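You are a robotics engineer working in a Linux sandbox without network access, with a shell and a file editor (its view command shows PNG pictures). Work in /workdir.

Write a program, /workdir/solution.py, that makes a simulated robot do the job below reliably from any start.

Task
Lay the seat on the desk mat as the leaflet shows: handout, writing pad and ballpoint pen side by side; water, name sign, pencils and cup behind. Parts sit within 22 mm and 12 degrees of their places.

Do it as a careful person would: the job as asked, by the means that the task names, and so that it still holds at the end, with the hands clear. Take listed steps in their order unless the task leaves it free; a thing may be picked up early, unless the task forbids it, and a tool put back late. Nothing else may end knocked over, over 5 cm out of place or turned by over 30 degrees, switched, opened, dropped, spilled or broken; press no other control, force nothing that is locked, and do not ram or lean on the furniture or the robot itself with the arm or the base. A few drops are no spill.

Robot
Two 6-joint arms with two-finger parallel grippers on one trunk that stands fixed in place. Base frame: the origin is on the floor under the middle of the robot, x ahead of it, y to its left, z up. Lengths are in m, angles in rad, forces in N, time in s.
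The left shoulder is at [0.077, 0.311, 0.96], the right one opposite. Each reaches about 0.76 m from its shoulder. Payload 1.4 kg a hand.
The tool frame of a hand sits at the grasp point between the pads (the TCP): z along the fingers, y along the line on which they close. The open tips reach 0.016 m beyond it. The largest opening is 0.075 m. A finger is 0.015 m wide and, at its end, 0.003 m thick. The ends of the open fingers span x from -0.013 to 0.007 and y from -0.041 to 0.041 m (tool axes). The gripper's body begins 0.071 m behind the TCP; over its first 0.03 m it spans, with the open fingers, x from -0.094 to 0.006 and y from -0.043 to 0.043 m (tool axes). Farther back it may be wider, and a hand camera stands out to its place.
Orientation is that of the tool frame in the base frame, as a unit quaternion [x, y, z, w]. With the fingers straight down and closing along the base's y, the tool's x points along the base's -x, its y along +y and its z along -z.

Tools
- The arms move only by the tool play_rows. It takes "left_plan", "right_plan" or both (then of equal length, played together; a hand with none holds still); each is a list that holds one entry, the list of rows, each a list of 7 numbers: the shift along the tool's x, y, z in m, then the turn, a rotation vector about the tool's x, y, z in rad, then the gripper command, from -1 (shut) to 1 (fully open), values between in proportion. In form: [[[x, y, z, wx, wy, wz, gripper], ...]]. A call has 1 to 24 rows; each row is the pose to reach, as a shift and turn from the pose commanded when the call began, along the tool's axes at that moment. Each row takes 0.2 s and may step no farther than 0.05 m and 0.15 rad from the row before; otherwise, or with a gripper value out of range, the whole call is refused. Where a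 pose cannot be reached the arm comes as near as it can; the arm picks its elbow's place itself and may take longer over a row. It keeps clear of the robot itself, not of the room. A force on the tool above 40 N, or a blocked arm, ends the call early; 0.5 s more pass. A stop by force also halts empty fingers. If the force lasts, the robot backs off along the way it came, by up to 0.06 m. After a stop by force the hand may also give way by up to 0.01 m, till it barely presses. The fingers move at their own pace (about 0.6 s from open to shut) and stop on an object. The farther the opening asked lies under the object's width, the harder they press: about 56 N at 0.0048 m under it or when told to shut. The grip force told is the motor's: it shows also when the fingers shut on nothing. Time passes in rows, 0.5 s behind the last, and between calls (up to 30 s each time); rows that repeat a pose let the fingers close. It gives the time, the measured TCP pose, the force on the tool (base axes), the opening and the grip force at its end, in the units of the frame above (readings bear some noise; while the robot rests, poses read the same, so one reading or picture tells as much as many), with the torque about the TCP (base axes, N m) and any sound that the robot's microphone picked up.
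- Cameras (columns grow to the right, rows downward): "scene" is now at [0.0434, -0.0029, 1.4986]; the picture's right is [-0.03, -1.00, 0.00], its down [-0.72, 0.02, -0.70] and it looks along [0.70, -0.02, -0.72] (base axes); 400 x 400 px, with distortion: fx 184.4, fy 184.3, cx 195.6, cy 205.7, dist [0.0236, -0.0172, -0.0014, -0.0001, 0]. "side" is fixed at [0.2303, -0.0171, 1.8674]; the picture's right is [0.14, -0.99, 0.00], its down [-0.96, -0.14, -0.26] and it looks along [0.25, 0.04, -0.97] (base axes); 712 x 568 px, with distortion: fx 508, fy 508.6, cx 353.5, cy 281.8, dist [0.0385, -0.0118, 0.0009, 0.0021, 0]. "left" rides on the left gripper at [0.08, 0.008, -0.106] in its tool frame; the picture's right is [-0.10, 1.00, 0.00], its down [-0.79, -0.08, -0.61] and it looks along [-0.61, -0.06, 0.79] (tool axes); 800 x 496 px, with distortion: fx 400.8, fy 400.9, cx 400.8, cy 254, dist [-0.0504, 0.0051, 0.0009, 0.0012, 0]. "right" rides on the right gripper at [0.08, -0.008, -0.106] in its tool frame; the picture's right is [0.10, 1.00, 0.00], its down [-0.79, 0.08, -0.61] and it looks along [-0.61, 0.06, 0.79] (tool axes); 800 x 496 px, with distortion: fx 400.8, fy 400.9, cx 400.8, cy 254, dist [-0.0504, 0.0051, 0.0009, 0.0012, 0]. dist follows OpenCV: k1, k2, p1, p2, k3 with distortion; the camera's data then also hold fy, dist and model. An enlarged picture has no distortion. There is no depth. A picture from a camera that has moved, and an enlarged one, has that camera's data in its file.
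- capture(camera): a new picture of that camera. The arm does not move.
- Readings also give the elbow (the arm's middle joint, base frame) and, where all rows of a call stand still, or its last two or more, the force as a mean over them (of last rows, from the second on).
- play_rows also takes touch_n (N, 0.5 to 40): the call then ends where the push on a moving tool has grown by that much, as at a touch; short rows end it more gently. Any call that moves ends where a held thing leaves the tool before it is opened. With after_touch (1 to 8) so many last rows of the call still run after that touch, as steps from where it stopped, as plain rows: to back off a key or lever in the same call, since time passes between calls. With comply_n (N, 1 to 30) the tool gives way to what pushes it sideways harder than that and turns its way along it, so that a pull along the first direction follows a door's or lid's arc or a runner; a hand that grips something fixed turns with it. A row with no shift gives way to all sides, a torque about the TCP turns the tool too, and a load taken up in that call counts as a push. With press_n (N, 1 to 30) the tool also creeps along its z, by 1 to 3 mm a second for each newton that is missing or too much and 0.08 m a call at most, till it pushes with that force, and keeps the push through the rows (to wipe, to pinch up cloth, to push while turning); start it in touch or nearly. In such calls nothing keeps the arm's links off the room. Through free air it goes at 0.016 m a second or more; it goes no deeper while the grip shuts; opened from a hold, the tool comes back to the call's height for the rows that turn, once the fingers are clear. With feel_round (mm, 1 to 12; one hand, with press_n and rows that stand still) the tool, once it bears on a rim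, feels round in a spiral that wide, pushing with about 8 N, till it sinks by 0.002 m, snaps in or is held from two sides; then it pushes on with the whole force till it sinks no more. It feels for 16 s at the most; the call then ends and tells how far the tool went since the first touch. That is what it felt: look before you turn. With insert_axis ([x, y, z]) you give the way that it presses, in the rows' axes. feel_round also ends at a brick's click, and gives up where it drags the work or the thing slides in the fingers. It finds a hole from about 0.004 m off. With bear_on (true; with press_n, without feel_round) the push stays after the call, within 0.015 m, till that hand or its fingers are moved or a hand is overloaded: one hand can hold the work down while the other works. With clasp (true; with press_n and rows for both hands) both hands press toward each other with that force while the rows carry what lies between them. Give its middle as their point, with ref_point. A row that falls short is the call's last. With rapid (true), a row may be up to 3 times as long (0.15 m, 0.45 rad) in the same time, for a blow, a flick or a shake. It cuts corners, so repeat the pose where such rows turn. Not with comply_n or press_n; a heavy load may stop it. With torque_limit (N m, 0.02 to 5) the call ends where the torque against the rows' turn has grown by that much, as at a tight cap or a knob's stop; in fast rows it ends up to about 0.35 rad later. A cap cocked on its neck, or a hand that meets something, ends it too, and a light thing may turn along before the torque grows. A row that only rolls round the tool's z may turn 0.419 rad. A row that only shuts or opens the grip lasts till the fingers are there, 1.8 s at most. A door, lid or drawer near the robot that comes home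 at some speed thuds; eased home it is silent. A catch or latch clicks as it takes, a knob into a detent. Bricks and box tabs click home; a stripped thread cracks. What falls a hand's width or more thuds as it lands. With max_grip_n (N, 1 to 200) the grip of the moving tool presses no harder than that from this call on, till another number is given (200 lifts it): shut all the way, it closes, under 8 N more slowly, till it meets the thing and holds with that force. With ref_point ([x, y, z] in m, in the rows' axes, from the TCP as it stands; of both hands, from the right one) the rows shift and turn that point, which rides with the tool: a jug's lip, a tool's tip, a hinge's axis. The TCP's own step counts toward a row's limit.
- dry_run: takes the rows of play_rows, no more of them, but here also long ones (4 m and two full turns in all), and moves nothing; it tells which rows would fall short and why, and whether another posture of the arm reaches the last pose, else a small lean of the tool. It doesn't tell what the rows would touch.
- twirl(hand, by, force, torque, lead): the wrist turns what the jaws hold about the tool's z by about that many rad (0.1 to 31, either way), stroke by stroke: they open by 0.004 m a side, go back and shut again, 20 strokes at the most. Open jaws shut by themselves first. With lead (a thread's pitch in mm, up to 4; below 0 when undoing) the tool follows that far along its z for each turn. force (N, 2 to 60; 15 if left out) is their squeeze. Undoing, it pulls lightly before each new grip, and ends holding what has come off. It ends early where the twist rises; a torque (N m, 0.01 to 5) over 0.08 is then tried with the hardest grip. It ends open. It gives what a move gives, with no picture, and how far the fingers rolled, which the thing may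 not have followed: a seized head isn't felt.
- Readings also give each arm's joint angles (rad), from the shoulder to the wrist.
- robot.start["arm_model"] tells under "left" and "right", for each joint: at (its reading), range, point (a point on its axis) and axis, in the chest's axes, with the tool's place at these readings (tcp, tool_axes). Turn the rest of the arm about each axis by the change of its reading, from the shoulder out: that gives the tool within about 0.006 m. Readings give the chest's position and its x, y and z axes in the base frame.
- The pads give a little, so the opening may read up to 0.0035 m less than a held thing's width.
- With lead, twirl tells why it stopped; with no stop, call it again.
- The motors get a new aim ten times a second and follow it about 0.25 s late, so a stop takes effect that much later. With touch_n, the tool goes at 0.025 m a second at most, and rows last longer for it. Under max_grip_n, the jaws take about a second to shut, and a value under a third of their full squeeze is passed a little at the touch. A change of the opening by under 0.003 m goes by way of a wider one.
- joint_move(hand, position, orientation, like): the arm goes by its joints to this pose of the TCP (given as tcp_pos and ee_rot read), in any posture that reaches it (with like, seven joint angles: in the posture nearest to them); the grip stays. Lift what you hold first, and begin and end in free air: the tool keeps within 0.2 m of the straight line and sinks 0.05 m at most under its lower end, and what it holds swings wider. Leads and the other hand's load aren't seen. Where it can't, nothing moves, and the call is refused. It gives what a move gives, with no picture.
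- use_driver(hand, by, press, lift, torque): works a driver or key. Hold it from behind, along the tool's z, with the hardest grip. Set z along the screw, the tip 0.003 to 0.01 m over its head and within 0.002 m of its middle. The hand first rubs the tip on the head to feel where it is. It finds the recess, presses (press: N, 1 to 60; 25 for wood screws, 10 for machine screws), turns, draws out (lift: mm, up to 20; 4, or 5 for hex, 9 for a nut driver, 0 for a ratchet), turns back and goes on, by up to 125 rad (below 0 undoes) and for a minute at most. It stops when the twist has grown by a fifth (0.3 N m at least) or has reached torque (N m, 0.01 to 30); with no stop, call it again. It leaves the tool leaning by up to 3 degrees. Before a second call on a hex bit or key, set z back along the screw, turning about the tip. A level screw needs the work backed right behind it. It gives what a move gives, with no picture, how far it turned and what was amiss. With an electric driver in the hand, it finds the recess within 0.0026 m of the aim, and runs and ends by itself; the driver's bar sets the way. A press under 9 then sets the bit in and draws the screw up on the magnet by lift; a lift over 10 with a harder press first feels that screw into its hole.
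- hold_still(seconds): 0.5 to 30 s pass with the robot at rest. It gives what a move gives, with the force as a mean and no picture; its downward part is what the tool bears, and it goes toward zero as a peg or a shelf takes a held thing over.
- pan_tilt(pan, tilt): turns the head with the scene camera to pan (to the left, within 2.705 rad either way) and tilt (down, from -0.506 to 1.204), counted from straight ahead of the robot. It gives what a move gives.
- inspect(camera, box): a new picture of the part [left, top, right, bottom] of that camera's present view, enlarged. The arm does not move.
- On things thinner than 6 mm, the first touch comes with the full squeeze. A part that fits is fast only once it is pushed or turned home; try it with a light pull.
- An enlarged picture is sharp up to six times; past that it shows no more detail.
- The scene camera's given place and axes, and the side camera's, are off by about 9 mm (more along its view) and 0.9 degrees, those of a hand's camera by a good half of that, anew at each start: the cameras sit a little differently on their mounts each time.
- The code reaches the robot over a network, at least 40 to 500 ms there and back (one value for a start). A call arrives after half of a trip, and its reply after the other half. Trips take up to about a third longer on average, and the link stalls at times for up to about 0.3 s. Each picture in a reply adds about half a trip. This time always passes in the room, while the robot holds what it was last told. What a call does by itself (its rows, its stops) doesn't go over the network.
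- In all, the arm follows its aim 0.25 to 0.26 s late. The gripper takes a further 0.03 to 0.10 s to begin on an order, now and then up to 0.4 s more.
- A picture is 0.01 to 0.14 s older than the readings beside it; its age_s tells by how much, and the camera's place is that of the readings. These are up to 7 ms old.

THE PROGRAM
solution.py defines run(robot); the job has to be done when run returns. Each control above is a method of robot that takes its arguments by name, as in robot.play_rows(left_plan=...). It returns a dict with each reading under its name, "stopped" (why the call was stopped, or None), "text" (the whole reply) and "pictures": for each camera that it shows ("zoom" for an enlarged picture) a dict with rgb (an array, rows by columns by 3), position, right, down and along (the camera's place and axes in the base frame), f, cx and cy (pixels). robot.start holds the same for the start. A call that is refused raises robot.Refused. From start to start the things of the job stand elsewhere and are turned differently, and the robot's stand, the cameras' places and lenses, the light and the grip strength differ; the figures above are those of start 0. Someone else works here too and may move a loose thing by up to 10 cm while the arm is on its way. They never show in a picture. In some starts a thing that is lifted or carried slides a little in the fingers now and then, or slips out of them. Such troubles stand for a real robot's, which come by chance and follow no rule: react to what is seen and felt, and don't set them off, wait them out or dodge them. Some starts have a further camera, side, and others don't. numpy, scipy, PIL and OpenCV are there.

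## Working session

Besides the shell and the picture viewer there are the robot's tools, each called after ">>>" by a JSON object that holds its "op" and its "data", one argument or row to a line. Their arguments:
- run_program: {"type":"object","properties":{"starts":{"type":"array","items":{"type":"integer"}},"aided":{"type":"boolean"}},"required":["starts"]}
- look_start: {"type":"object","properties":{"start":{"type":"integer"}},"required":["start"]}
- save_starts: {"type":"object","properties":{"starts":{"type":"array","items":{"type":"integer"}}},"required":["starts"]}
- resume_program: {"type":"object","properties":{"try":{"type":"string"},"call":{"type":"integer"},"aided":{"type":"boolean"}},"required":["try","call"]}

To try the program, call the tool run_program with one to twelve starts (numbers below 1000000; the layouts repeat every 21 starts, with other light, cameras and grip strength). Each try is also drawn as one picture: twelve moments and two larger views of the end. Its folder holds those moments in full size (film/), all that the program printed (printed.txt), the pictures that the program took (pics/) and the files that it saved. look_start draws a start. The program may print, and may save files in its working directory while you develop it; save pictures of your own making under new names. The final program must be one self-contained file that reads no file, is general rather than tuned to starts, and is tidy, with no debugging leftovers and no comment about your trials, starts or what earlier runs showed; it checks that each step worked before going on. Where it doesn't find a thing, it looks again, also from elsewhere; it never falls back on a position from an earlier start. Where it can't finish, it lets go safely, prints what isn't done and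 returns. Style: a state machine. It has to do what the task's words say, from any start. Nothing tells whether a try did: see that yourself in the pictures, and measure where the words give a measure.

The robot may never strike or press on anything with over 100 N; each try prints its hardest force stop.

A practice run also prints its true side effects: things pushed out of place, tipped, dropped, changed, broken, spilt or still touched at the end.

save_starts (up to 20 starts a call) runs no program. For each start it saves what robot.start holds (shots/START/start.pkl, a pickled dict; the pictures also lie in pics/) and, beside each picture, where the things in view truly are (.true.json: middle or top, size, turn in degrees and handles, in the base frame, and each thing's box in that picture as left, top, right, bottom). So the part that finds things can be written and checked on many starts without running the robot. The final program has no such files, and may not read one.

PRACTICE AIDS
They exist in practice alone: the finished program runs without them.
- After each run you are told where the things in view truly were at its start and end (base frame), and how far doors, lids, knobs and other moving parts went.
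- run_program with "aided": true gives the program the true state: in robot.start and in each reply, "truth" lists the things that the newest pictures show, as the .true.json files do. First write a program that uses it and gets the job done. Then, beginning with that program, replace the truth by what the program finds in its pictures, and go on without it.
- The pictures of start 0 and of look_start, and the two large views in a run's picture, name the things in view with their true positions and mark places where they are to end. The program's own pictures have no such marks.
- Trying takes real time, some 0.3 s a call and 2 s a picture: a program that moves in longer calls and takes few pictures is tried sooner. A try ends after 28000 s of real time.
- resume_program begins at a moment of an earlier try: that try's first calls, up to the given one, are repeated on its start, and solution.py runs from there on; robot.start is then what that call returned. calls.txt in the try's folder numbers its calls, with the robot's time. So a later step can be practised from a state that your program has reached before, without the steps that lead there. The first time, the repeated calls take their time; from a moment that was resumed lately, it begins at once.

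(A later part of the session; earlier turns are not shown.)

View /workdir/pics/a.png

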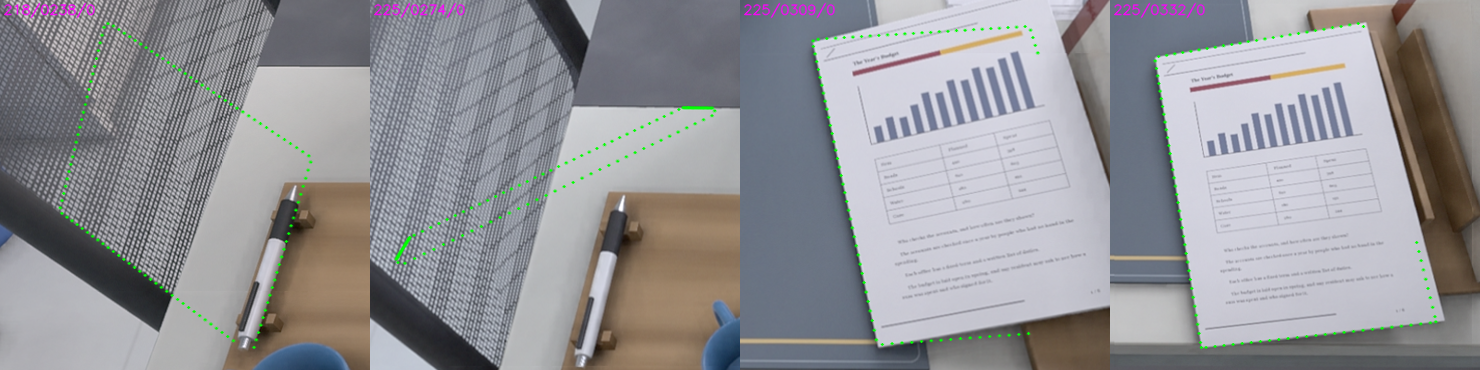

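```bash
cd /workdir && grep -n "42" src/60_things.py; wc -l src/*.py; cat src/60_things.py
```

```text
7:GLIMPSED, FOUND, SURE = 0.42, 0.56, 0.68        # qualities of a fit
138:                     yaws=np.arange(-80, 81, 10) * DEG, attitudes=(UPRIGHT, turn("x", -20 * DEG), turn("x", -42 * DEG)))
   158 src/10_base.py
   103 src/20_shapes.py
   354 src/30_vision.py
   226 src/40_arm.py
   129 src/50_eyes.py
   311 src/60_things.py
   554 src/70_planner.py
    74 src/75_route.py
   415 src/80_job.py
  2324 total
# ---------------------------------------------------------------- the things of the job

UPRIGHT, LYING, FLAT = np.eye(4), turn("y", 90 * DEG), turn("x", 90 * DEG)
HALF_TURNS, ANY_TURN = np.array([0, np.pi]), np.arange(0, 360, 15) * DEG
MAT_TOP = 3
FLOOR_TOP = 10.5 * MM                           # the mat, the supports' bases and flat sheets are lower than this
GLIMPSED, FOUND, SURE = 0.42, 0.56, 0.68        # qualities of a fit
BERTH_BONUS = 0.13                              # from one side, a standing pencil looks much like a lying one


def at(x, y, z=MAT_TOP, yaw=0):
    return pose(np.array([x, y, z]) * MM) @ turn("z", yaw * DEG)


def grip(x, low, heading, tilt):
    """The tool, tilted from straight down toward the heading, with its tips at x and their lowest corner at low."""
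    tool = turn("z", heading * DEG) @ turn("y", np.pi - tilt * DEG)
    pads = carry(tool, 8 * MM * UP)
    return pose((x * MM - pads[0], -pads[1], low * MM - carry(tool, FINGERTIPS)[:, 2].min())) @ tool


def round_axis(z, tilt, short=7):
    """The tool, tilted from straight down, with its grasp point this far short of an upright axis at the height z."""
    return at(0, 0, z) @ turn("y", np.pi - tilt * DEG) @ at(0, 0, -short)


@dataclass(eq=False)
class Grips:
    """Ways to hold a thing: tool poses in its frame, their costs, the opening to come with and the width to meet."""
    tools: np.ndarray
    costs: np.ndarray
    opening: float
    width: tuple

    @property
    def is_thin(self):
        return self.width[1] < 10 * MM

    def distrust(self, hold):
        """Make the grips dearer that are tilted much like this one."""
        self.costs += 1.5 * (np.abs(np.arccos(self.tools[:, 2, 2] * 0.999) - np.arccos(hold[2, 2] * 0.999)) < 12 * DEG)


def grips(choices, opening, width):
    tools, costs = zip(*choices)
    return Grips(np.array(tools), np.array(costs), opening * MM, np.array(width) * MM)


@dataclass(eq=False)
class Berth:
    """A slot, hole or rest on a host, and the play (a twist) that a thing has in it."""
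    host: "Thing"
    local: np.ndarray
    play: tuple
    depth: float

    @property
    def pose(self):
        return self.host.pose @ self.local


@dataclass(eq=False)
class Thing:
    name: str
    shape: Shape
    place: np.ndarray = None        # where it belongs on the mat ...
    seats: tuple = ()               # ... or the berths that it belongs in
    stock: tuple = ()
    grips: tuple = ()
    squeeze: float = 25.0
    least_gap: float = 0.0          # how far the jaws may shut on it
    attitudes: tuple = (UPRIGHT,)
    spins: np.ndarray = (0.0,)      # turns about its own z that leave it the same
    yaws: np.ndarray = tuple(ANY_TURN)
    pose: np.ndarray = None
    berth: Berth = None
    attempts: int = 0
    set_down: bool = False

    @property
    def middle(self):
        return carry(self.pose, self.shape.middle)

    @property
    def is_sheet(self):
        return self.shape in (HANDOUT, PAD)

    @property
    def final_pose(self):
        return self.seats[0].host.place @ self.seats[0].local if self.seats else self.place

    @property
    def is_round(self):
        return len(self.spins) > 2

    def is_within(self, shift, angle):
        """Whether the thing is no farther than this from its place on the mat, and turned by no more."""
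        if self.is_round or self.attitudes[0] is LYING:
            turned_by = np.arccos(np.clip(self.pose[:3, 2] @ self.place[:3, 2], -1, 1))
        else:
            turned_by = apart(self.pose, self.place @ turn("z", np.array(self.spins)))[1].min()
        return turned_by < angle and norm((self.middle - carry(self.place, self.shape.middle))[:2]) < shift

    def top(self, T):
        return carry(T, self.shape.corners)[:, 2].max()

    def solids(self, T=None):
        T = self.pose if T is None else T
        return [] if T is None else [solid.at(T) for solid in self.shape.solids]

    def gap_to(self, solids):
        return clearance(carry(self.pose, self.shape.edge), 0, solids)

    def way_home(self):
        """The room that it takes now and in the end; a fallen sheet also slides over all between."""
        ends = self.solids() + self.solids(self.final_pose)
        return [Solid(np.vstack([solid.corners for solid in ends]))] if self.is_sheet and not self.berth else ends

    def standing(self, attitude):
        """The attitude, with the thing's middle over the origin and its underside at height zero."""
        middle = carry(attitude, self.shape.middle) * (attitude is not UPRIGHT)
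        return pose((-middle[0], -middle[1], -carry(attitude, self.shape.corners)[:, 2].min())) @ attitude


def things_of_the_job():
    """The two supports, and the parts in the leaflet's order."""
    tilts, all_round, fine = range(-20, 61, 5), np.r_[-70:-20:10, 30:156:5], np.arange(0, 360, 5) * DEG
    board = Thing("serving board", BOARD, yaws=np.arange(-30, 31, 5) * DEG)
    sorter = Thing("paper sorter", SORTER, yaws=board.yaws)

    def sheet(name, shape, y):
        half = shape.middle[2] / MM
        slot = Berth(sorter, at(0, SORTER_SLOTS[name], 82) @ inv(FLAT) @ pose(-shape.middle),
                     (0.03, 0, 0.005, 0.08, 0, 0), 0.04)
        edge = [(at(x, -63, half) @ FLAT @ turn("y", np.pi - tilt * DEG), abs(x) / 60 + abs(tilt) / 60)
                for x in range(-80, 21, 20) for tilt in range(-20, 51, 10)]
        return Thing(name, shape, at(-40, y), stock=(slot,), grips=(grips(edge, 26, (1, 8)),), squeeze=35.0,
                     yaws=np.arange(-80, 81, 10) * DEG, attitudes=(UPRIGHT, turn("x", -20 * DEG), turn("x", -42 * DEG)))

    def rod(stations, low, leans, cost):
        return [(inv(LYING) @ grip(z, low, heading, tilt), cost(z, heading, tilt))
                for z in stations for heading, tilt in leans]

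    both_ways = list(itertools.product((0, 180), range(-20, 56, 5)))
    pen = Thing("pen", PEN, at(-40, -175, MAT_TOP + 5.8) @ LYING @ pose(-PEN.middle), attitudes=(LYING,), yaws=fine,
                stock=(Berth(board, at(80, 41, 19.5) @ LYING @ pose(-PEN.middle), (0, 0.005, 0.012, 0.05, 0, 0), 0.01),),
                grips=(grips(rod((45, 55, 65, 75), -4.5, both_ways, lambda z, _, tilt: abs(z - 68) / 40 + abs(tilt) / 60),
                             26, (7, 13)),), squeeze=15.0)
    foot = Thing("sign foot", FOOT, at(120, 55, yaw=90), spins=HALF_TURNS, yaws=ANY_TURN[:12],
                 grips=(grips([(grip(x, 5, 0, tilt), abs(x) / 60 + abs(tilt) / 100)
                               for x in range(-45, 46, 15) for tilt in tilts], 54, (31, 38)),))
    plate = Thing("name plate", PLATE, spins=HALF_TURNS, attitudes=(FLAT,), squeeze=35.0,
                  seats=(Berth(foot, at(0, 0, 8), (0.03, 0.002, 0, 0.15, 0, 0), 0.014),),
                  stock=(Berth(sorter, at(0, SORTER_SLOTS["plate"], 8), (0.03, 0.004, 0, 0.12, 0, 0), 0.035),),
                  grips=(grips([(grip(x, 54, 0, tilt), abs(x) / 80 + abs(tilt) / 100)
                                for x in range(-66, 67, 22) for tilt in range(-30, 71, 10)], 26, (0.8, 5)),))
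    bottle = Thing("bottle", BOTTLE, at(120, 177), spins=ANY_TURN, attitudes=(UPRIGHT, LYING), squeeze=30.0,
                   grips=(grips([(grip(0, 118 + tilt / 30, 0, tilt), abs(tilt - 30) / 100) for tilt in range(0, 91, 10)], 56, (26, 33)),
                          grips([(round_axis(z, tilt, 0), 0.3 + (z < 50) + (tilt < 50))
                                 for z in (35, 62, 86) for tilt in all_round], 72, (44, 53))))
    block = Thing("pencil block", BLOCK, at(120, -70, yaw=90), spins=HALF_TURNS, yaws=ANY_TURN[:12],
                  grips=tuple(grips([(grip(0, low, heading, tilt), abs(tilt) / 100 + (low - 10) / 15 + heading / 300)
                                     for low in (10, 18) for tilt in tilts], width + 19, (width - 5, width + 2))
                              for heading, width in ((0, 30), (90, 56))))
    lean = (0, 0, 0, 0.14, 0.14, 0)
    stand = tuple(Berth(sorter, at(x, y, 8), lean, 0.035) for x, y in SORTER_HOLES)
    holes = tuple(Berth(block, at(x, 0, 6), lean, 0.028) for x in (-14, 14))
    shaft = grips([(round_axis(z, tilt), abs(z - 80) / 60 + abs(tilt - 55) / 60)
                   for z in (65, 80, 95, 110) for tilt in range(20, 81, 5)], 22, (3.5, 9))
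    fallen = grips(rod((75, 95, 115), -2.5, both_ways, lambda z, _, tilt: 1 + abs(z - 80) / 60), 22, (3.5, 9))
    pencils = [Thing(name, PENCIL, seats=holes, stock=stand, grips=(shaft, fallen), spins=ANY_TURN, attitudes=(LYING,),
                     yaws=fine, squeeze=40.0) for name in ("first pencil", "second pencil")]
    flats = [*itertools.product((-150, -120, -30, 0, 30, 120, 150, 180), tilts), *itertools.product((-60, 60), tilts[8:])]
    holder = Thing("cup holder", HOLDER, at(117, -150, yaw=-90), squeeze=15.0,
                   grips=(grips([(grip(0, max(21, 15 + tilt / 5), heading, tilt), (abs(heading) in (60, 120)) + abs(tilt) / 100)
                                 for heading, tilt in flats], 75, (60, 69)),))
    cup = Thing("cup", CUP, seats=(Berth(holder, at(0, 0, 3), (0.005, 0.005, 0.005, 0, 0, 0), 0.034),),
                spins=ANY_TURN, squeeze=4.5, least_gap=59.5 * MM, attitudes=(UPRIGHT, turn("y", 82 * DEG)),
                grips=(grips([(grip(tilt / 15, low, 0, tilt), abs(tilt - 20) / 100 + (low - 54) / 14)
                              for low in (54, 61) for tilt in range(0, 76, 5)]
                             + [(round_axis(56, tilt), 2) for tilt in all_round], 75, (55, 71)),))
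    return [board, sorter], [sheet("handout", HANDOUT, 112), sheet("pad", PAD, -62), pen, foot, plate, bottle, block,
                             *pencils, holder, cup]


class World:
    """Where everything is, as last seen."""

    def __init__(self):
        self.supports, self.parts = things_of_the_job()
        self.things = self.supports + self.parts
        self.bare_spots = np.zeros((0, 3))

    def solids(self, *without):
        """The bulk of all other things; one that has not been seen may still be in its stock."""
        solids = []
        for thing in (thing for thing in self.things if thing not in without):
            presumed = [berth.pose for berth in thing.stock if berth.host.pose is not None and len(thing.stock) == 1]
            solids += [solid for T in (presumed if thing.pose is None else [thing.pose]) for solid in thing.solids(T)]
        return solids

    def riders(self, host):
        return [part for part in self.parts if part.berth and part.berth.host is host]

    def vacant(self, berths, thing):
        taken = [other.berth for other in self.parts if other is not thing]
        return [berth for berth in berths if berth.host.pose is not None and berth not in taken]

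    def floors(self, without=None):
        """The flat solids that things may stand on."""
        large = [thing for thing in self.things if thing.shape.radius > 0.1 and thing is not without]
        return MAT.solids + [solid for thing in large for solid in thing.solids()[:1] if solid.high[2] < FLOOR_TOP]

    def heights(self, points, without=None):
        height = np.zeros(points.shape[:-1])
        for floor in self.floors(without):
            inside = floor.distance(points * [1, 1, 0] + floor.corners.mean(0) * UP) < 0
            height[inside] = np.maximum(height[inside], floor.high[2])
        return height

    def rested(self, thing, T):
        """The pose in which the thing comes to rest from T: in the nearest attitude, and tilted if it is on an edge."""
        attitude = min(thing.attitudes, key=lambda R: abs(R[2, 2] - T[2, 2]))
        axis = int(abs(attitude[2, 0]) > 0.5) * 2
        level = turn("z", yaw_of(T, axis) - yaw_of(attitude, axis)) @ thing.standing(attitude)
        centre = (carry(T, thing.shape.middle) - carry(level, thing.shape.middle)) * [1, 1, 0]
        if thing in self.supports:
            return pose(centre) @ level
        if thing.is_sheet:
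            return pose(centre + MAT_TOP * MM * UP) @ level
        under = carry(level, thing.shape.edge)
        under = under[under[:, 2] < MM]
        slopes = grid(*[np.linspace(-0.2, 0.2, 41)] * 2)
        needed = (self.heights(under + centre) - slopes @ under[:, :2].T).max(1)
        best = np.argmin(needed + 0.003 * norm(slopes))
        return from_twist([*centre[:2], needed[best], slopes[best, 1], -slopes[best, 0], 0]) @ level

    def fit(self, thing, view, T, berth):
        """Fit the thing near T, either in a berth or resting freely."""
        shape, views, others = thing.shape, [view], self.solids(thing)
        others += [solid for part in self.parts if part.pose is None for slot in part.stock if slot.host is thing
                   for solid in part.solids(T @ slot.local)]
        if berth:
            play = np.array(berth.play)
            return fit_shape(shape, T, views, others, T, play, play + np.repeat([0.3 * MM, 0.003], 3))
        is_round = thing.is_round and abs(T[2, 2]) > 0.7
        reach = 0.008 + (0.2 if thing in self.supports else 0.08) * shape.radius
        search = np.array([reach, reach, 0, 0, 0, 0 if is_round else min(1.5 * reach / shape.radius, 0.5)])
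        sigma = np.array([0.01, 0.01, 0.1 * MM, 0.3 * MM / shape.radius, 0.3 * MM / shape.radius, search[5] + 1e-4])
        if thing.is_sheet:
            sigma[2:5] = MM, 0.01, 0.01
        for scale in (1, 0.3):
            T = self.rested(thing, turned_to_handle(T, view, others) if shape is HOLDER and scale < 1 else T)
            frame = pose(T[:3, 3] if T[2, 2] > 0.7 else carry(T, shape.middle))
            fit = fit_shape(shape, T, views, others, frame, scale * search, sigma)
            T = fit.pose
        if thing.is_sheet and fit.edges < 0.92:
            propped = fit_freely(shape, T, view, others)
            return propped if propped.edges > max(fit.edges + 0.04, 0.85) else fit
        if T[2, 2] > 0.7 and shape.radius < 0.1 and fit.edges < 0.92 and not (thing.set_down or shape is HOLDER):
            tipping = np.array([0.004, 0.004, 0, 0.15, min(0.15, 0.008 / shape.corners[:, 0].max()), 0])
            tipped = fit_shape(shape, T, views, others, T @ pose(1.6 * shape.middle * UP), tipping, sigma + tipping)
            if tipped.quality > fit.quality + 0.04:
                return tipped
        return fit

    def is_mirage(self, thing, T):
        """Whether what would be the thing at T is part of something else, or of the room beside the table."""
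        spots = carry(T, thing.shape.spot)[::3, None]
        is_another = np.mean(clearance(spots, 0, self.solids(thing, *self.supports)) < 2 * MM) > 0.65
        middle = carry(T, thing.shape.middle)
        return is_another or middle[0] < WORK_AREA[0, 0] or middle[1] > WORK_AREA[1, 1]

    def find(self, thing, view, area=WORK_AREA):
        """Look for the thing where it was, in its berths, and then all over the area. Tell how well it was seen."""
        def best_of(guesses):
            fits = [(self.fit(thing, view, T, berth), berth) for T, berth in guesses]
            fits = [(fit.quality + BERTH_BONUS * bool(berth), fit.pose, berth) for fit, berth in fits
                    if not self.is_mirage(thing, fit.pose)]
            return max(fits, key=lambda found: found[0], default=(0, None, None))

        def anywhere():
            alike = self.solids(thing, *[other for other in self.things if other.shape.key != thing.shape.key])
            alike += [skin.at(other.pose) for other in self.parts if other is not thing and other.pose is not None
                      for skin in other.shape.skins if skin.colour == "wine"]
            for attitude in thing.attitudes:
                yaws = np.array(thing.yaws[:1] if thing.is_round and attitude is UPRIGHT else thing.yaws)
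                start = raised(thing.standing(attitude), 2 * MM)
                yield from ((T, None) for T in likely_poses(thing.shape, start, yaws, view, alike, area))

        berths = [(berth.pose, berth) for berth in self.vacant(thing.seats + thing.stock, thing)]
        last = [] if thing.pose is None else [(thing.pose, thing.berth)]
        quality = 0
        for guesses in (last, berths, anywhere()) if thing.berth else (last + berths, anywhere()):
            found = best_of(guesses)
            if found[0] > quality + 0.05:
                quality, T, berth = found
            if quality > SURE + 0.15 * (thing.is_sheet and not thing.berth):
                break
        if quality > FOUND:
            thing.pose, thing.berth = self.rested(thing, T) if thing.is_sheet and thing.top(T) < 20 * MM else T, berth
        return quality

    def survey(self, view, held=()):
        """Bring all things but those held up to date from the view, and return those that it does not show."""
        spots = grid(np.arange(-0.14, 0.04, 0.03), np.arange(-0.6, -0.24, 0.03), [0])
        colours = view.sample(view.project(spots[:, None] + grid(*[np.linspace(-0.035, 0.035, 8)] * 2, [0])))
        self.bare_spots = spots[np.ptp(colours, axis=1).max(1) < 0.45]
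        hosts_first = sorted(self.things, key=lambda thing: (thing in self.parts, bool(thing.seats), -thing.shape.radius))
        unsure = [thing for thing in hosts_first if thing not in held and self.find(thing, view) < 0.75]
        return [thing for thing in unsure if self.find(thing, view) <= FOUND]
```

```bash
cd /workdir && cat src/80_job.py
```

```text
# ---------------------------------------------------------------- the job

HEAD_POSES = [(0.0, 1.05), (0.12, 0.95), (-0.12, 1.15)]
SEARCH_POINTS = grid([-0.08, 0.12], [-0.55, -0.3, 0.0, 0.3], [0.0])
MOST_ATTEMPTS, MOST_SETBACKS = 9, 25
SLIDE = np.array([0.012, 0, 0.012, 0, 0.2, 0])      # how far a thing may have slid in the fingers
GIVE = np.repeat([2 * MM, 0.02], 3)                 # how far a held thing may be from where the arm's readings put it


class State(Enum):
    SET_UP = auto()
    CALIBRATE = auto()
    LOOK = auto()
    SEARCH = auto()
    CHOOSE = auto()
    PICK = auto()
    CARRY = auto()
    SET_DOWN = auto()
    LAY = auto()
    INSERT = auto()
    HAND_OVER = auto()
    PUSH = auto()
    WITHDRAW = auto()
    RECOVER = auto()
    REDIRECT = auto()
    LET_DOWN = auto()
    DONE = auto()


def tour(postures, start, count):
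    """So many postures that differ as much as can be, each followed by the nearest."""
    chosen = [0][:len(postures)]
    while 0 < len(chosen) < count:
        chosen.append(norm(postures[:, None] - postures[chosen]).min(1).argmax())
    while chosen:
        start = postures[chosen.pop(np.abs(postures[chosen] - start).max(1).argmin())]
        yield start


class Job:
    """The state machine: each state is a method that returns the next one."""

    def __init__(self, robot):
        self.arms = [Arm(robot, name) for name in ("left", "right")]
        self.eyes, self.world = Eyes(robot, self.arms), World()
        self.planner = self.step = None
        self.setbacks = 0
        self.doubted = False    # the last approach was broken off, so the next one rests on a second look
        self.unseen, self.wanted, self.held, self.calibrated = [], [], [], []

    def run(self):
        state = State.SET_UP
        while state is not State.DONE:
            try:
                state = getattr(self, state.name.lower())()
            except Setback as setback:
                print(f"{state.name}: {setback}")
                self.setbacks += 1
                state = State.RECOVER if self.planner and self.setbacks < MOST_SETBACKS + 4 else State.DONE
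        undone = [part.name for part in self.world.parts if not self.is_laid(part)]
        print(f"Not done: {', '.join(undone)}." if undone else "The seat is laid.")

    # ---- what the states share

    def is_laid(self, part, limits=WELL):
        if part.pose is None or part in self.unseen or any(move.thing is part for move in self.held):
            return False
        return part.berth in part.seats if part.seats else part.berth is None and part.is_within(*limits)

    def is_ready(self, part):
        """Whether the job can go on past this part. The foot may stand roughly until the plate is in it."""
        if part.shape is FOOT and part.set_down:
            return self.is_laid(part, SQUARELY if self.world.riders(part) else ROUGHLY)
        return self.is_laid(part, WELL if part.set_down or part.is_sheet else SQUARELY)

    def to_do(self):
        parts = []
        for part in self.world.parts:
            has_host = all(seat.host in parts or self.is_ready(seat.host) for seat in part.seats)
            if has_host and part.attempts < MOST_ATTEMPTS and not self.is_ready(part):
                parts.append(part)
        return parts

    def other(self, arm):
        return self.arms[arm is self.arms[0]]

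    def free_arms(self):
        return [arm for arm in self.arms if all(move.arm is not arm for move in self.held)]

    def travel(self, arm, goal):
        """Take the arm, with what it holds, to these joint angles."""
        balls, carried = hand_balls(max(arm.opening, arm.gap)), []
        for move in (move for move in self.held if move.arm is arm):
            carried.append(move.thing)
            balls = np.vstack([balls, move.load])
        if np.abs(goal - arm.aim).max() > 0.02:
            search = RouteSearch(arm, goal, balls, self.planner.obstacles(arm, *carried), bool(carried), self.planner.random)
            arm.follow(search.best(), 0.7 if carried else 1)
        if not carried:
            arm.settle()

    def sight(self, thing, view):
        """Fit the thing in a view whose camera may be some millimetres off: across its view, or failing that along it too."""
        frame, sigma = pose(thing.middle, view.camera[:3, :3]), np.repeat([0.4 * MM, 0.006], 3)
        across, along = (fit_shape(thing.shape, thing.pose, [view], self.world.solids(thing), frame,
                                   (0.014, 0.014, depth, 0, 0, 0), sigma) for depth in (0, 0.016))
        return along if across.edges <= 0.6 and along.edges > 0.72 else across

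    def approach(self, arm, thing, hover):
        """Go near the thing, see that it is still there, and return by how much the hand finds it shifted."""
        self.travel(arm, arm.solve(hover))
        fit = self.sight(thing, self.eyes.hand_view(arm))
        shift = carry(fit.pose, thing.shape.middle) - thing.middle
        is_there = fit.edges > 0.6 and fit.colour > 0.3
        self.doubted = not (is_there or self.doubted or thing.berth or fit.seen < 0.15)
        if self.doubted:
            raise Setback(f"the {thing.name} is no longer where it was")
        return shift * is_there

    def fit_held(self, move, views, search, sigma):
        """Find the held thing in the views, and from that how it sits in the fingers. Tell how well it was seen."""
        thing, tool = move.thing, move.arm.tool
        thing.pose = tool @ inv(move.hold)
        others = self.world.solids(thing, move.end.berth and move.end.berth.host)
        best = fit_in_hand(thing.shape, thing.pose, views, others, tool, search, sigma)
        if best.quality > GLIMPSED:
            turned_by = apart(thing.pose, best.pose)[1]
            thing.pose, move.hold = best.pose, inv(best.pose) @ tool
            if turned_by > 11 * DEG:
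                raise Setback(f"the {thing.name} has turned in the fingers")
        return best.quality

    def views_of_berth(self, move, posts):
        """Views of the held thing and its host from all sides, with the cameras fixed on the host."""
        watcher, host = self.other(move.arm), move.end.berth.host
        move.thing.pose = move.arm.tool @ inv(move.hold)
        views = [self.eyes.hand_view(move.arm), self.eyes.scene_view(carry(move.end.pose, move.thing.shape.cloud))]
        posts.sort(key=lambda q: norm(q - watcher.q))
        for q in posts:
            watcher.opening = 0.0
            self.travel(watcher, q)
            views.append(self.eyes.hand_view(watcher, carry(move.end.pose, (move.end.berth.depth + 0.012) * UP)))
        fits = [self.sight(host, view) for view in views]
        for view, fit in zip(views, fits):
            view.camera = host.pose @ inv(fit.pose) @ view.camera
        views = [view for view, fit in zip(views, fits) if fit.quality > GLIMPSED and fit.seen > 0.25]
        if not views:
            raise Setback(f"the {host.name} is no longer where it was")
        return views

    def line_up(self, move, posts):
        """See the held thing over its berth, and return by how much it was misjudged."""
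        if move.grips.is_thin:
            move.arm.settle()
        expected = move.arm.tool @ inv(move.hold)
        quality = self.fit_held(move, self.views_of_berth(move, posts), SLIDE + [0, 4 * MM, 0, 0, 0, 0], GIVE)
        if quality < FOUND and move.thing.shape is PENCIL:
            raise Setback(f"the {move.thing.name} is not to be seen over the {move.end.berth.host.name}")
        return apart(expected, move.thing.pose)[0]

    def stands_in_berth(self, move, posts):
        """A pencil that has missed its hole may give way in the fingers, which feels as if it went in."""
        views = self.views_of_berth(move, posts)
        fit = fit_shape(PENCIL, move.end.pose, views, self.world.solids(move.thing), move.end.pose, (0, 0, 0, 0.1, 0.1, 0), GIVE / 2)
        return fit.quality > FOUND

    def enter(self, move, across):
        """Feel the held thing into the berth's mouth, also a little to either side, and tell whether it went in."""
        arm = move.arm
        for aside in pose(np.outer([0, 2 * MM, -2 * MM], across)):
            arm.move(aside @ move.over_mouth(3 * MM), pace=0.1)
            if arm.lag > 1.5 * BEARING:
                break
            arm.move(aside @ move.over_mouth(-8.5 * MM), pace=0.04)
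            if arm.lag < BEARING:
                arm.move(aside @ move.over_mouth(2.5 * MM - move.end.berth.depth), pace=0.06)
                if arm.lag < 1.5 * BEARING:
                    return True
            arm.move(aside @ move.over_mouth(5 * MM), pace=0.1)
        return False

    def let_go(self, move, opening=0):
        move.arm.open(max(move.release, move.arm.gap + 5 * MM, opening))
        self.held.remove(move)
        move.arm.move(hovering(move.arm.tool), slack=0.03)

    def leave(self, move, T):
        """Note that the thing is left at this pose."""
        move.thing.pose, move.thing.berth, move.thing.set_down = T, move.end.berth, move.end.kind is Kind.PLACE

    # ---- the states

    def set_up(self):
        for arm in self.arms:
            arm.follow([REST])
            arm.anchor()
        if not any(self.eyes.find_mat(pan, tilt) for pan, tilt in HEAD_POSES):
            raise Setback("the desk mat is not in sight")
        self.planner = Planner(self.world, self.arms, self.eyes.stand)
        self.unseen = self.world.survey(self.eyes.scene_view())
        return State.CALIBRATE

    def calibrate(self):
        arm = self.arms[len(self.calibrated)]
        calibration = self.eyes.calibrations[arm]
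        arm.open(WIDEST)
        fingertips = self.eyes.capture(arm.name)
        postures, _ = self.planner.viewpoints(arm, np.zeros(3), (0.3, 0.48), 0.19, 10 * DEG)
        for q in tour(postures, arm.q, 9):
            arm.opening = 0.0
            self.travel(arm, q)
            arm.rest()
            calibration.sight_mat(self.eyes.capture(arm.name), self.world.solids())
            if calibration.sightings and not calibration.sight_fingertips(fingertips):
                arm.open(WIDEST, rows=5)
                fingertips = self.eyes.capture(arm.name)
        if not calibration.is_sound():
            raise Setback(f"the {arm.name} hand's pictures of the mat do not agree")
        self.calibrated.append(arm)
        return State.WITHDRAW

    def look(self):
        self.unseen = self.world.survey(self.eyes.scene_view(), [move.thing for move in self.held])
        return State.REDIRECT if self.held else State.CHOOSE

    def search(self):
        """Look for the wanted things with the hands' cameras: where they were, then all over the table."""
        for thing in self.wanted:
            thing.attempts += 1
        for point in [thing.middle for thing in self.wanted if thing.pose is not None] + list(SEARCH_POINTS):
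            arm = min(self.arms, key=lambda arm: norm(arm.foot[:3, 3] - point))
            postures, eyes = self.planner.viewpoints(arm, point, (0.25, 0.4), 0.17, 15 * DEG)
            if len(postures):
                self.travel(self.other(arm), REST)
                arm.opening = 0.0
                self.travel(arm, postures[np.argmax(unit(eyes[:12] - point)[:, 2])])
                view = self.eyes.hand_view(arm)
                self.unseen = [thing for thing in self.unseen if self.world.find(thing, view) <= FOUND]
            if not set(self.wanted) & set(self.unseen):
                break
        for thing in set(self.wanted) & set(self.unseen):
            thing.attempts += MOST_ATTEMPTS // 2
        for arm in self.arms:
            self.travel(arm, REST)
        return State.CHOOSE

    def choose(self):
        to_do = self.to_do()
        if not to_do or self.setbacks >= MOST_SETBACKS:
            return State.DONE
        self.wanted = [thing for thing in self.unseen if thing is to_do[0] or (thing.pose is None and not thing.attempts)]
        if self.wanted:
            return State.SEARCH
        self.step = self.planner.next_step(to_do)
        if not self.step or self.step.thing.attempts > MOST_ATTEMPTS:
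            to_do[0].attempts += MOST_ATTEMPTS // 2
            return State.LOOK
        self.step.thing.attempts += 1
        return State.PUSH if isinstance(self.step, Push) else State.PICK

    def pick(self):
        move = self.step
        arm, thing = move.arm, move.thing
        arm.opening = move.grips.opening
        tool = thing.pose @ move.hold
        shift = self.approach(arm, thing, hovering(tool))
        if move.grips.is_thin:      # the picture tells well only where it is between the jaws
            shift = shift @ tool[:3, 1] * tool[:3, 1]
        tool = pose(shift) @ tool
        is_there = arm.reaches(hovering(tool, 0.04), hovering(tool, 0.018)) and arm.reaches(tool)
        self.held.append(move)
        if is_there:
            arm.shut(thing.squeeze, thing.least_gap)
        if not move.is_gripped():
            self.let_go(move, move.grips.opening)
            move.grips.distrust(move.hold)
            raise Setback(f"the fingers missed the {thing.name}")
        for giver in self.held[:-1]:
            self.let_go(giver)
            self.travel(giver.arm, REST)
        thing.berth = None
        arm.move(raised(tool, move.start.lift), pace=0.25)
        return State.CARRY

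    def carry(self):
        move = self.step
        arm, thing = move.arm, move.thing
        lift = 0 if move.end.kind is Kind.AIR else move.end.lift
        self.travel(arm, arm.solve(raised(move.end.pose @ move.hold, lift)))
        if not arm.is_holding:
            raise Setback(f"the {thing.name} has left the fingers")
        if move.end.berth:
            return State.INSERT
        if thing.is_sheet or thing.shape is PLATE:
            view = self.eyes.scene_view(carry(arm.tool @ inv(move.hold), thing.shape.cloud))
        else:
            view = self.eyes.hand_view(arm)
        self.fit_held(move, [view], SLIDE, (2 * MM, 0.3 * MM, 2 * MM, 0.005, 0.05, 0.005))
        if move.end.kind is Kind.AIR:
            return State.HAND_OVER
        return State.LAY if thing.is_sheet else State.SET_DOWN

    def set_down(self):
        move = self.step
        tool = move.end.pose @ move.hold
        move.arm.move(raised(tool, 10 * MM))
        move.arm.move(raised(tool, -0.5 * MM), pace=0.08)
        self.leave(move, self.world.rested(move.thing, move.end.pose))
        self.let_go(move)
        return State.WITHDRAW

    def lay(self):
        move = self.step
        arm, tool = move.arm, move.end.pose @ move.hold
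        arm.move(raised(tool, 8 * MM))
        arm.move(raised(tool, -MM), pace=0.1)
        arm.open(WIDEST, rows=8)
        self.held.remove(move)
        self.leave(move, tipped_up(move.end.pose, -LAY_ANGLE))
        for T in shedding(move.end.pose, tool):
            arm.move(T, pace=0.2)
        arm.move(raised(arm.tool, 0.04))
        return State.WITHDRAW

    def insert(self):
        move = self.step
        move.arm.move(move.over_mouth(12 * MM), pace=0.2)
        posts = [] if move.thing.shape is PLATE else self.planner.watching_posts(self.other(move.arm), move.thing, move.end.berth)
        for axis in (1, 0, 1, 0, 1):
            is_in = self.line_up(move, posts) < 4 * MM and self.enter(move, move.end.berth.pose[:3, axis])
            if is_in and (move.thing.shape is not PENCIL or self.stands_in_berth(move, posts)):
                self.leave(move, move.end.pose)
                self.let_go(move)
                return State.WITHDRAW
            move.arm.move(move.over_mouth(7 * MM + max(move.arm.lag, 0)), pace=0.1)
        raise Setback(f"the {move.thing.name} does not go into the {move.end.berth.host.name}")

    def hand_over(self):
        giver = self.step
        self.step = self.planner.plan(giver.thing, [], keep_clear=giver.keep_clear, hands=[(self.other(giver.arm), giver.grips)])
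        if not self.step:
            raise Setback(f"the other hand cannot take the {giver.thing.name}")
        return State.PICK

    def push(self):
        push = self.step
        arm, thing = push.arm, push.thing
        arm.opening = push.opening
        shift = self.approach(arm, thing, raised(push.start, 0.04))
        tips = carry(push.start, FINGERTIPS)
        height = np.min(tips[:, 2] - self.world.heights(tips))
        must_feel = thing.is_sheet and height < 12 * MM
        if must_feel:
            shift = (arm.feel_floor(raised(push.start, -height)) - MM) * UP
        start, end = pose(shift) @ np.array([push.start, push.end])
        if shift[2] > 12 * MM or not arm.reaches(raised(start, 0 if must_feel else 0.03), start):
            raise Setback(f"the fingers came down on something beside the {thing.name}")
        arm.move(end, pace=0.08)
        shift = (end - start)[:3, 3]
        back = pose(-8 * MM * unit(shift))
        arm.move(back @ end, hovering(back @ end), pace=0.25)
        for part in (thing, *self.world.riders(thing)):
            part.pose = pose(0.4 * shift) @ part.pose
        return State.WITHDRAW

    def withdraw(self):
        for arm in self.free_arms():
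            self.travel(arm, REST)
        return State.LOOK if len(self.calibrated) == len(self.arms) else State.CALIBRATE

    def recover(self):
        """Find out what is still held, and lift the hands clear of whatever may have fallen."""
        for arm in self.arms:
            arm.rest()
        for move in self.held:
            move.thing.pose, move.thing.berth = self.world.rested(move.thing, move.arm.tool @ inv(move.hold)), None
        self.held = [move for move in self.held if move.arm.is_holding]
        for giver in self.held[:-1]:
            self.let_go(giver)
        for arm in self.arms:
            if arm.tool[2, 3] < 0.16:
                arm.move(raised(arm.tool, 0.05), pace=0.25, slack=0.05)
            arm.anchor()
        for move in self.held:
            move.thing.pose = move.arm.tool @ inv(move.hold)
        return State.WITHDRAW

    def redirect(self):
        """Choose anew where the held thing goes: aside, if its host has been moved."""
        move = self.held[0]
        thing = move.thing
        thing.attempts += 1
        astray = [seat.host for seat in thing.seats if not seat.host.is_within(*(ROUGHLY if thing.shape is PLATE else WELL))]
        keep_clear = [*move.keep_clear, *(solid for host in astray for solid in host.solids(host.place))]
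        as_held = replace(move.grips, tools=move.hold[None], costs=np.zeros(1))
        self.step = self.planner.plan(thing, [], keep_clear=keep_clear, hands=[(move.arm, as_held)], in_hand=True)
        if not self.step or thing.attempts > MOST_ATTEMPTS or self.setbacks >= MOST_SETBACKS:
            return State.LET_DOWN
        self.held = [self.step]
        return State.CARRY

    def let_down(self):
        """Lower a thing that cannot be taken anywhere till it nearly touches, and let go of it."""
        move = self.held[0]
        arm, thing, drops = move.arm, move.thing, np.arange(0, 0.3, 3 * MM)
        balls = np.vstack([hand_balls(move.release), move.load])
        gaps = clearance(carry(raised(arm.tool, -drops), balls[:, :3]), balls[:, 3], self.planner.obstacles(arm, thing))
        arm.move(raised(arm.tool, -drops[np.argmax(gaps < 3 * MM)]), pace=0.2, slack=0.1)
        thing.pose, thing.set_down = self.world.rested(thing, arm.tool @ inv(move.hold)), False
        self.let_go(move)
        return State.WITHDRAW


def run(robot):
    Job(robot).run()
```

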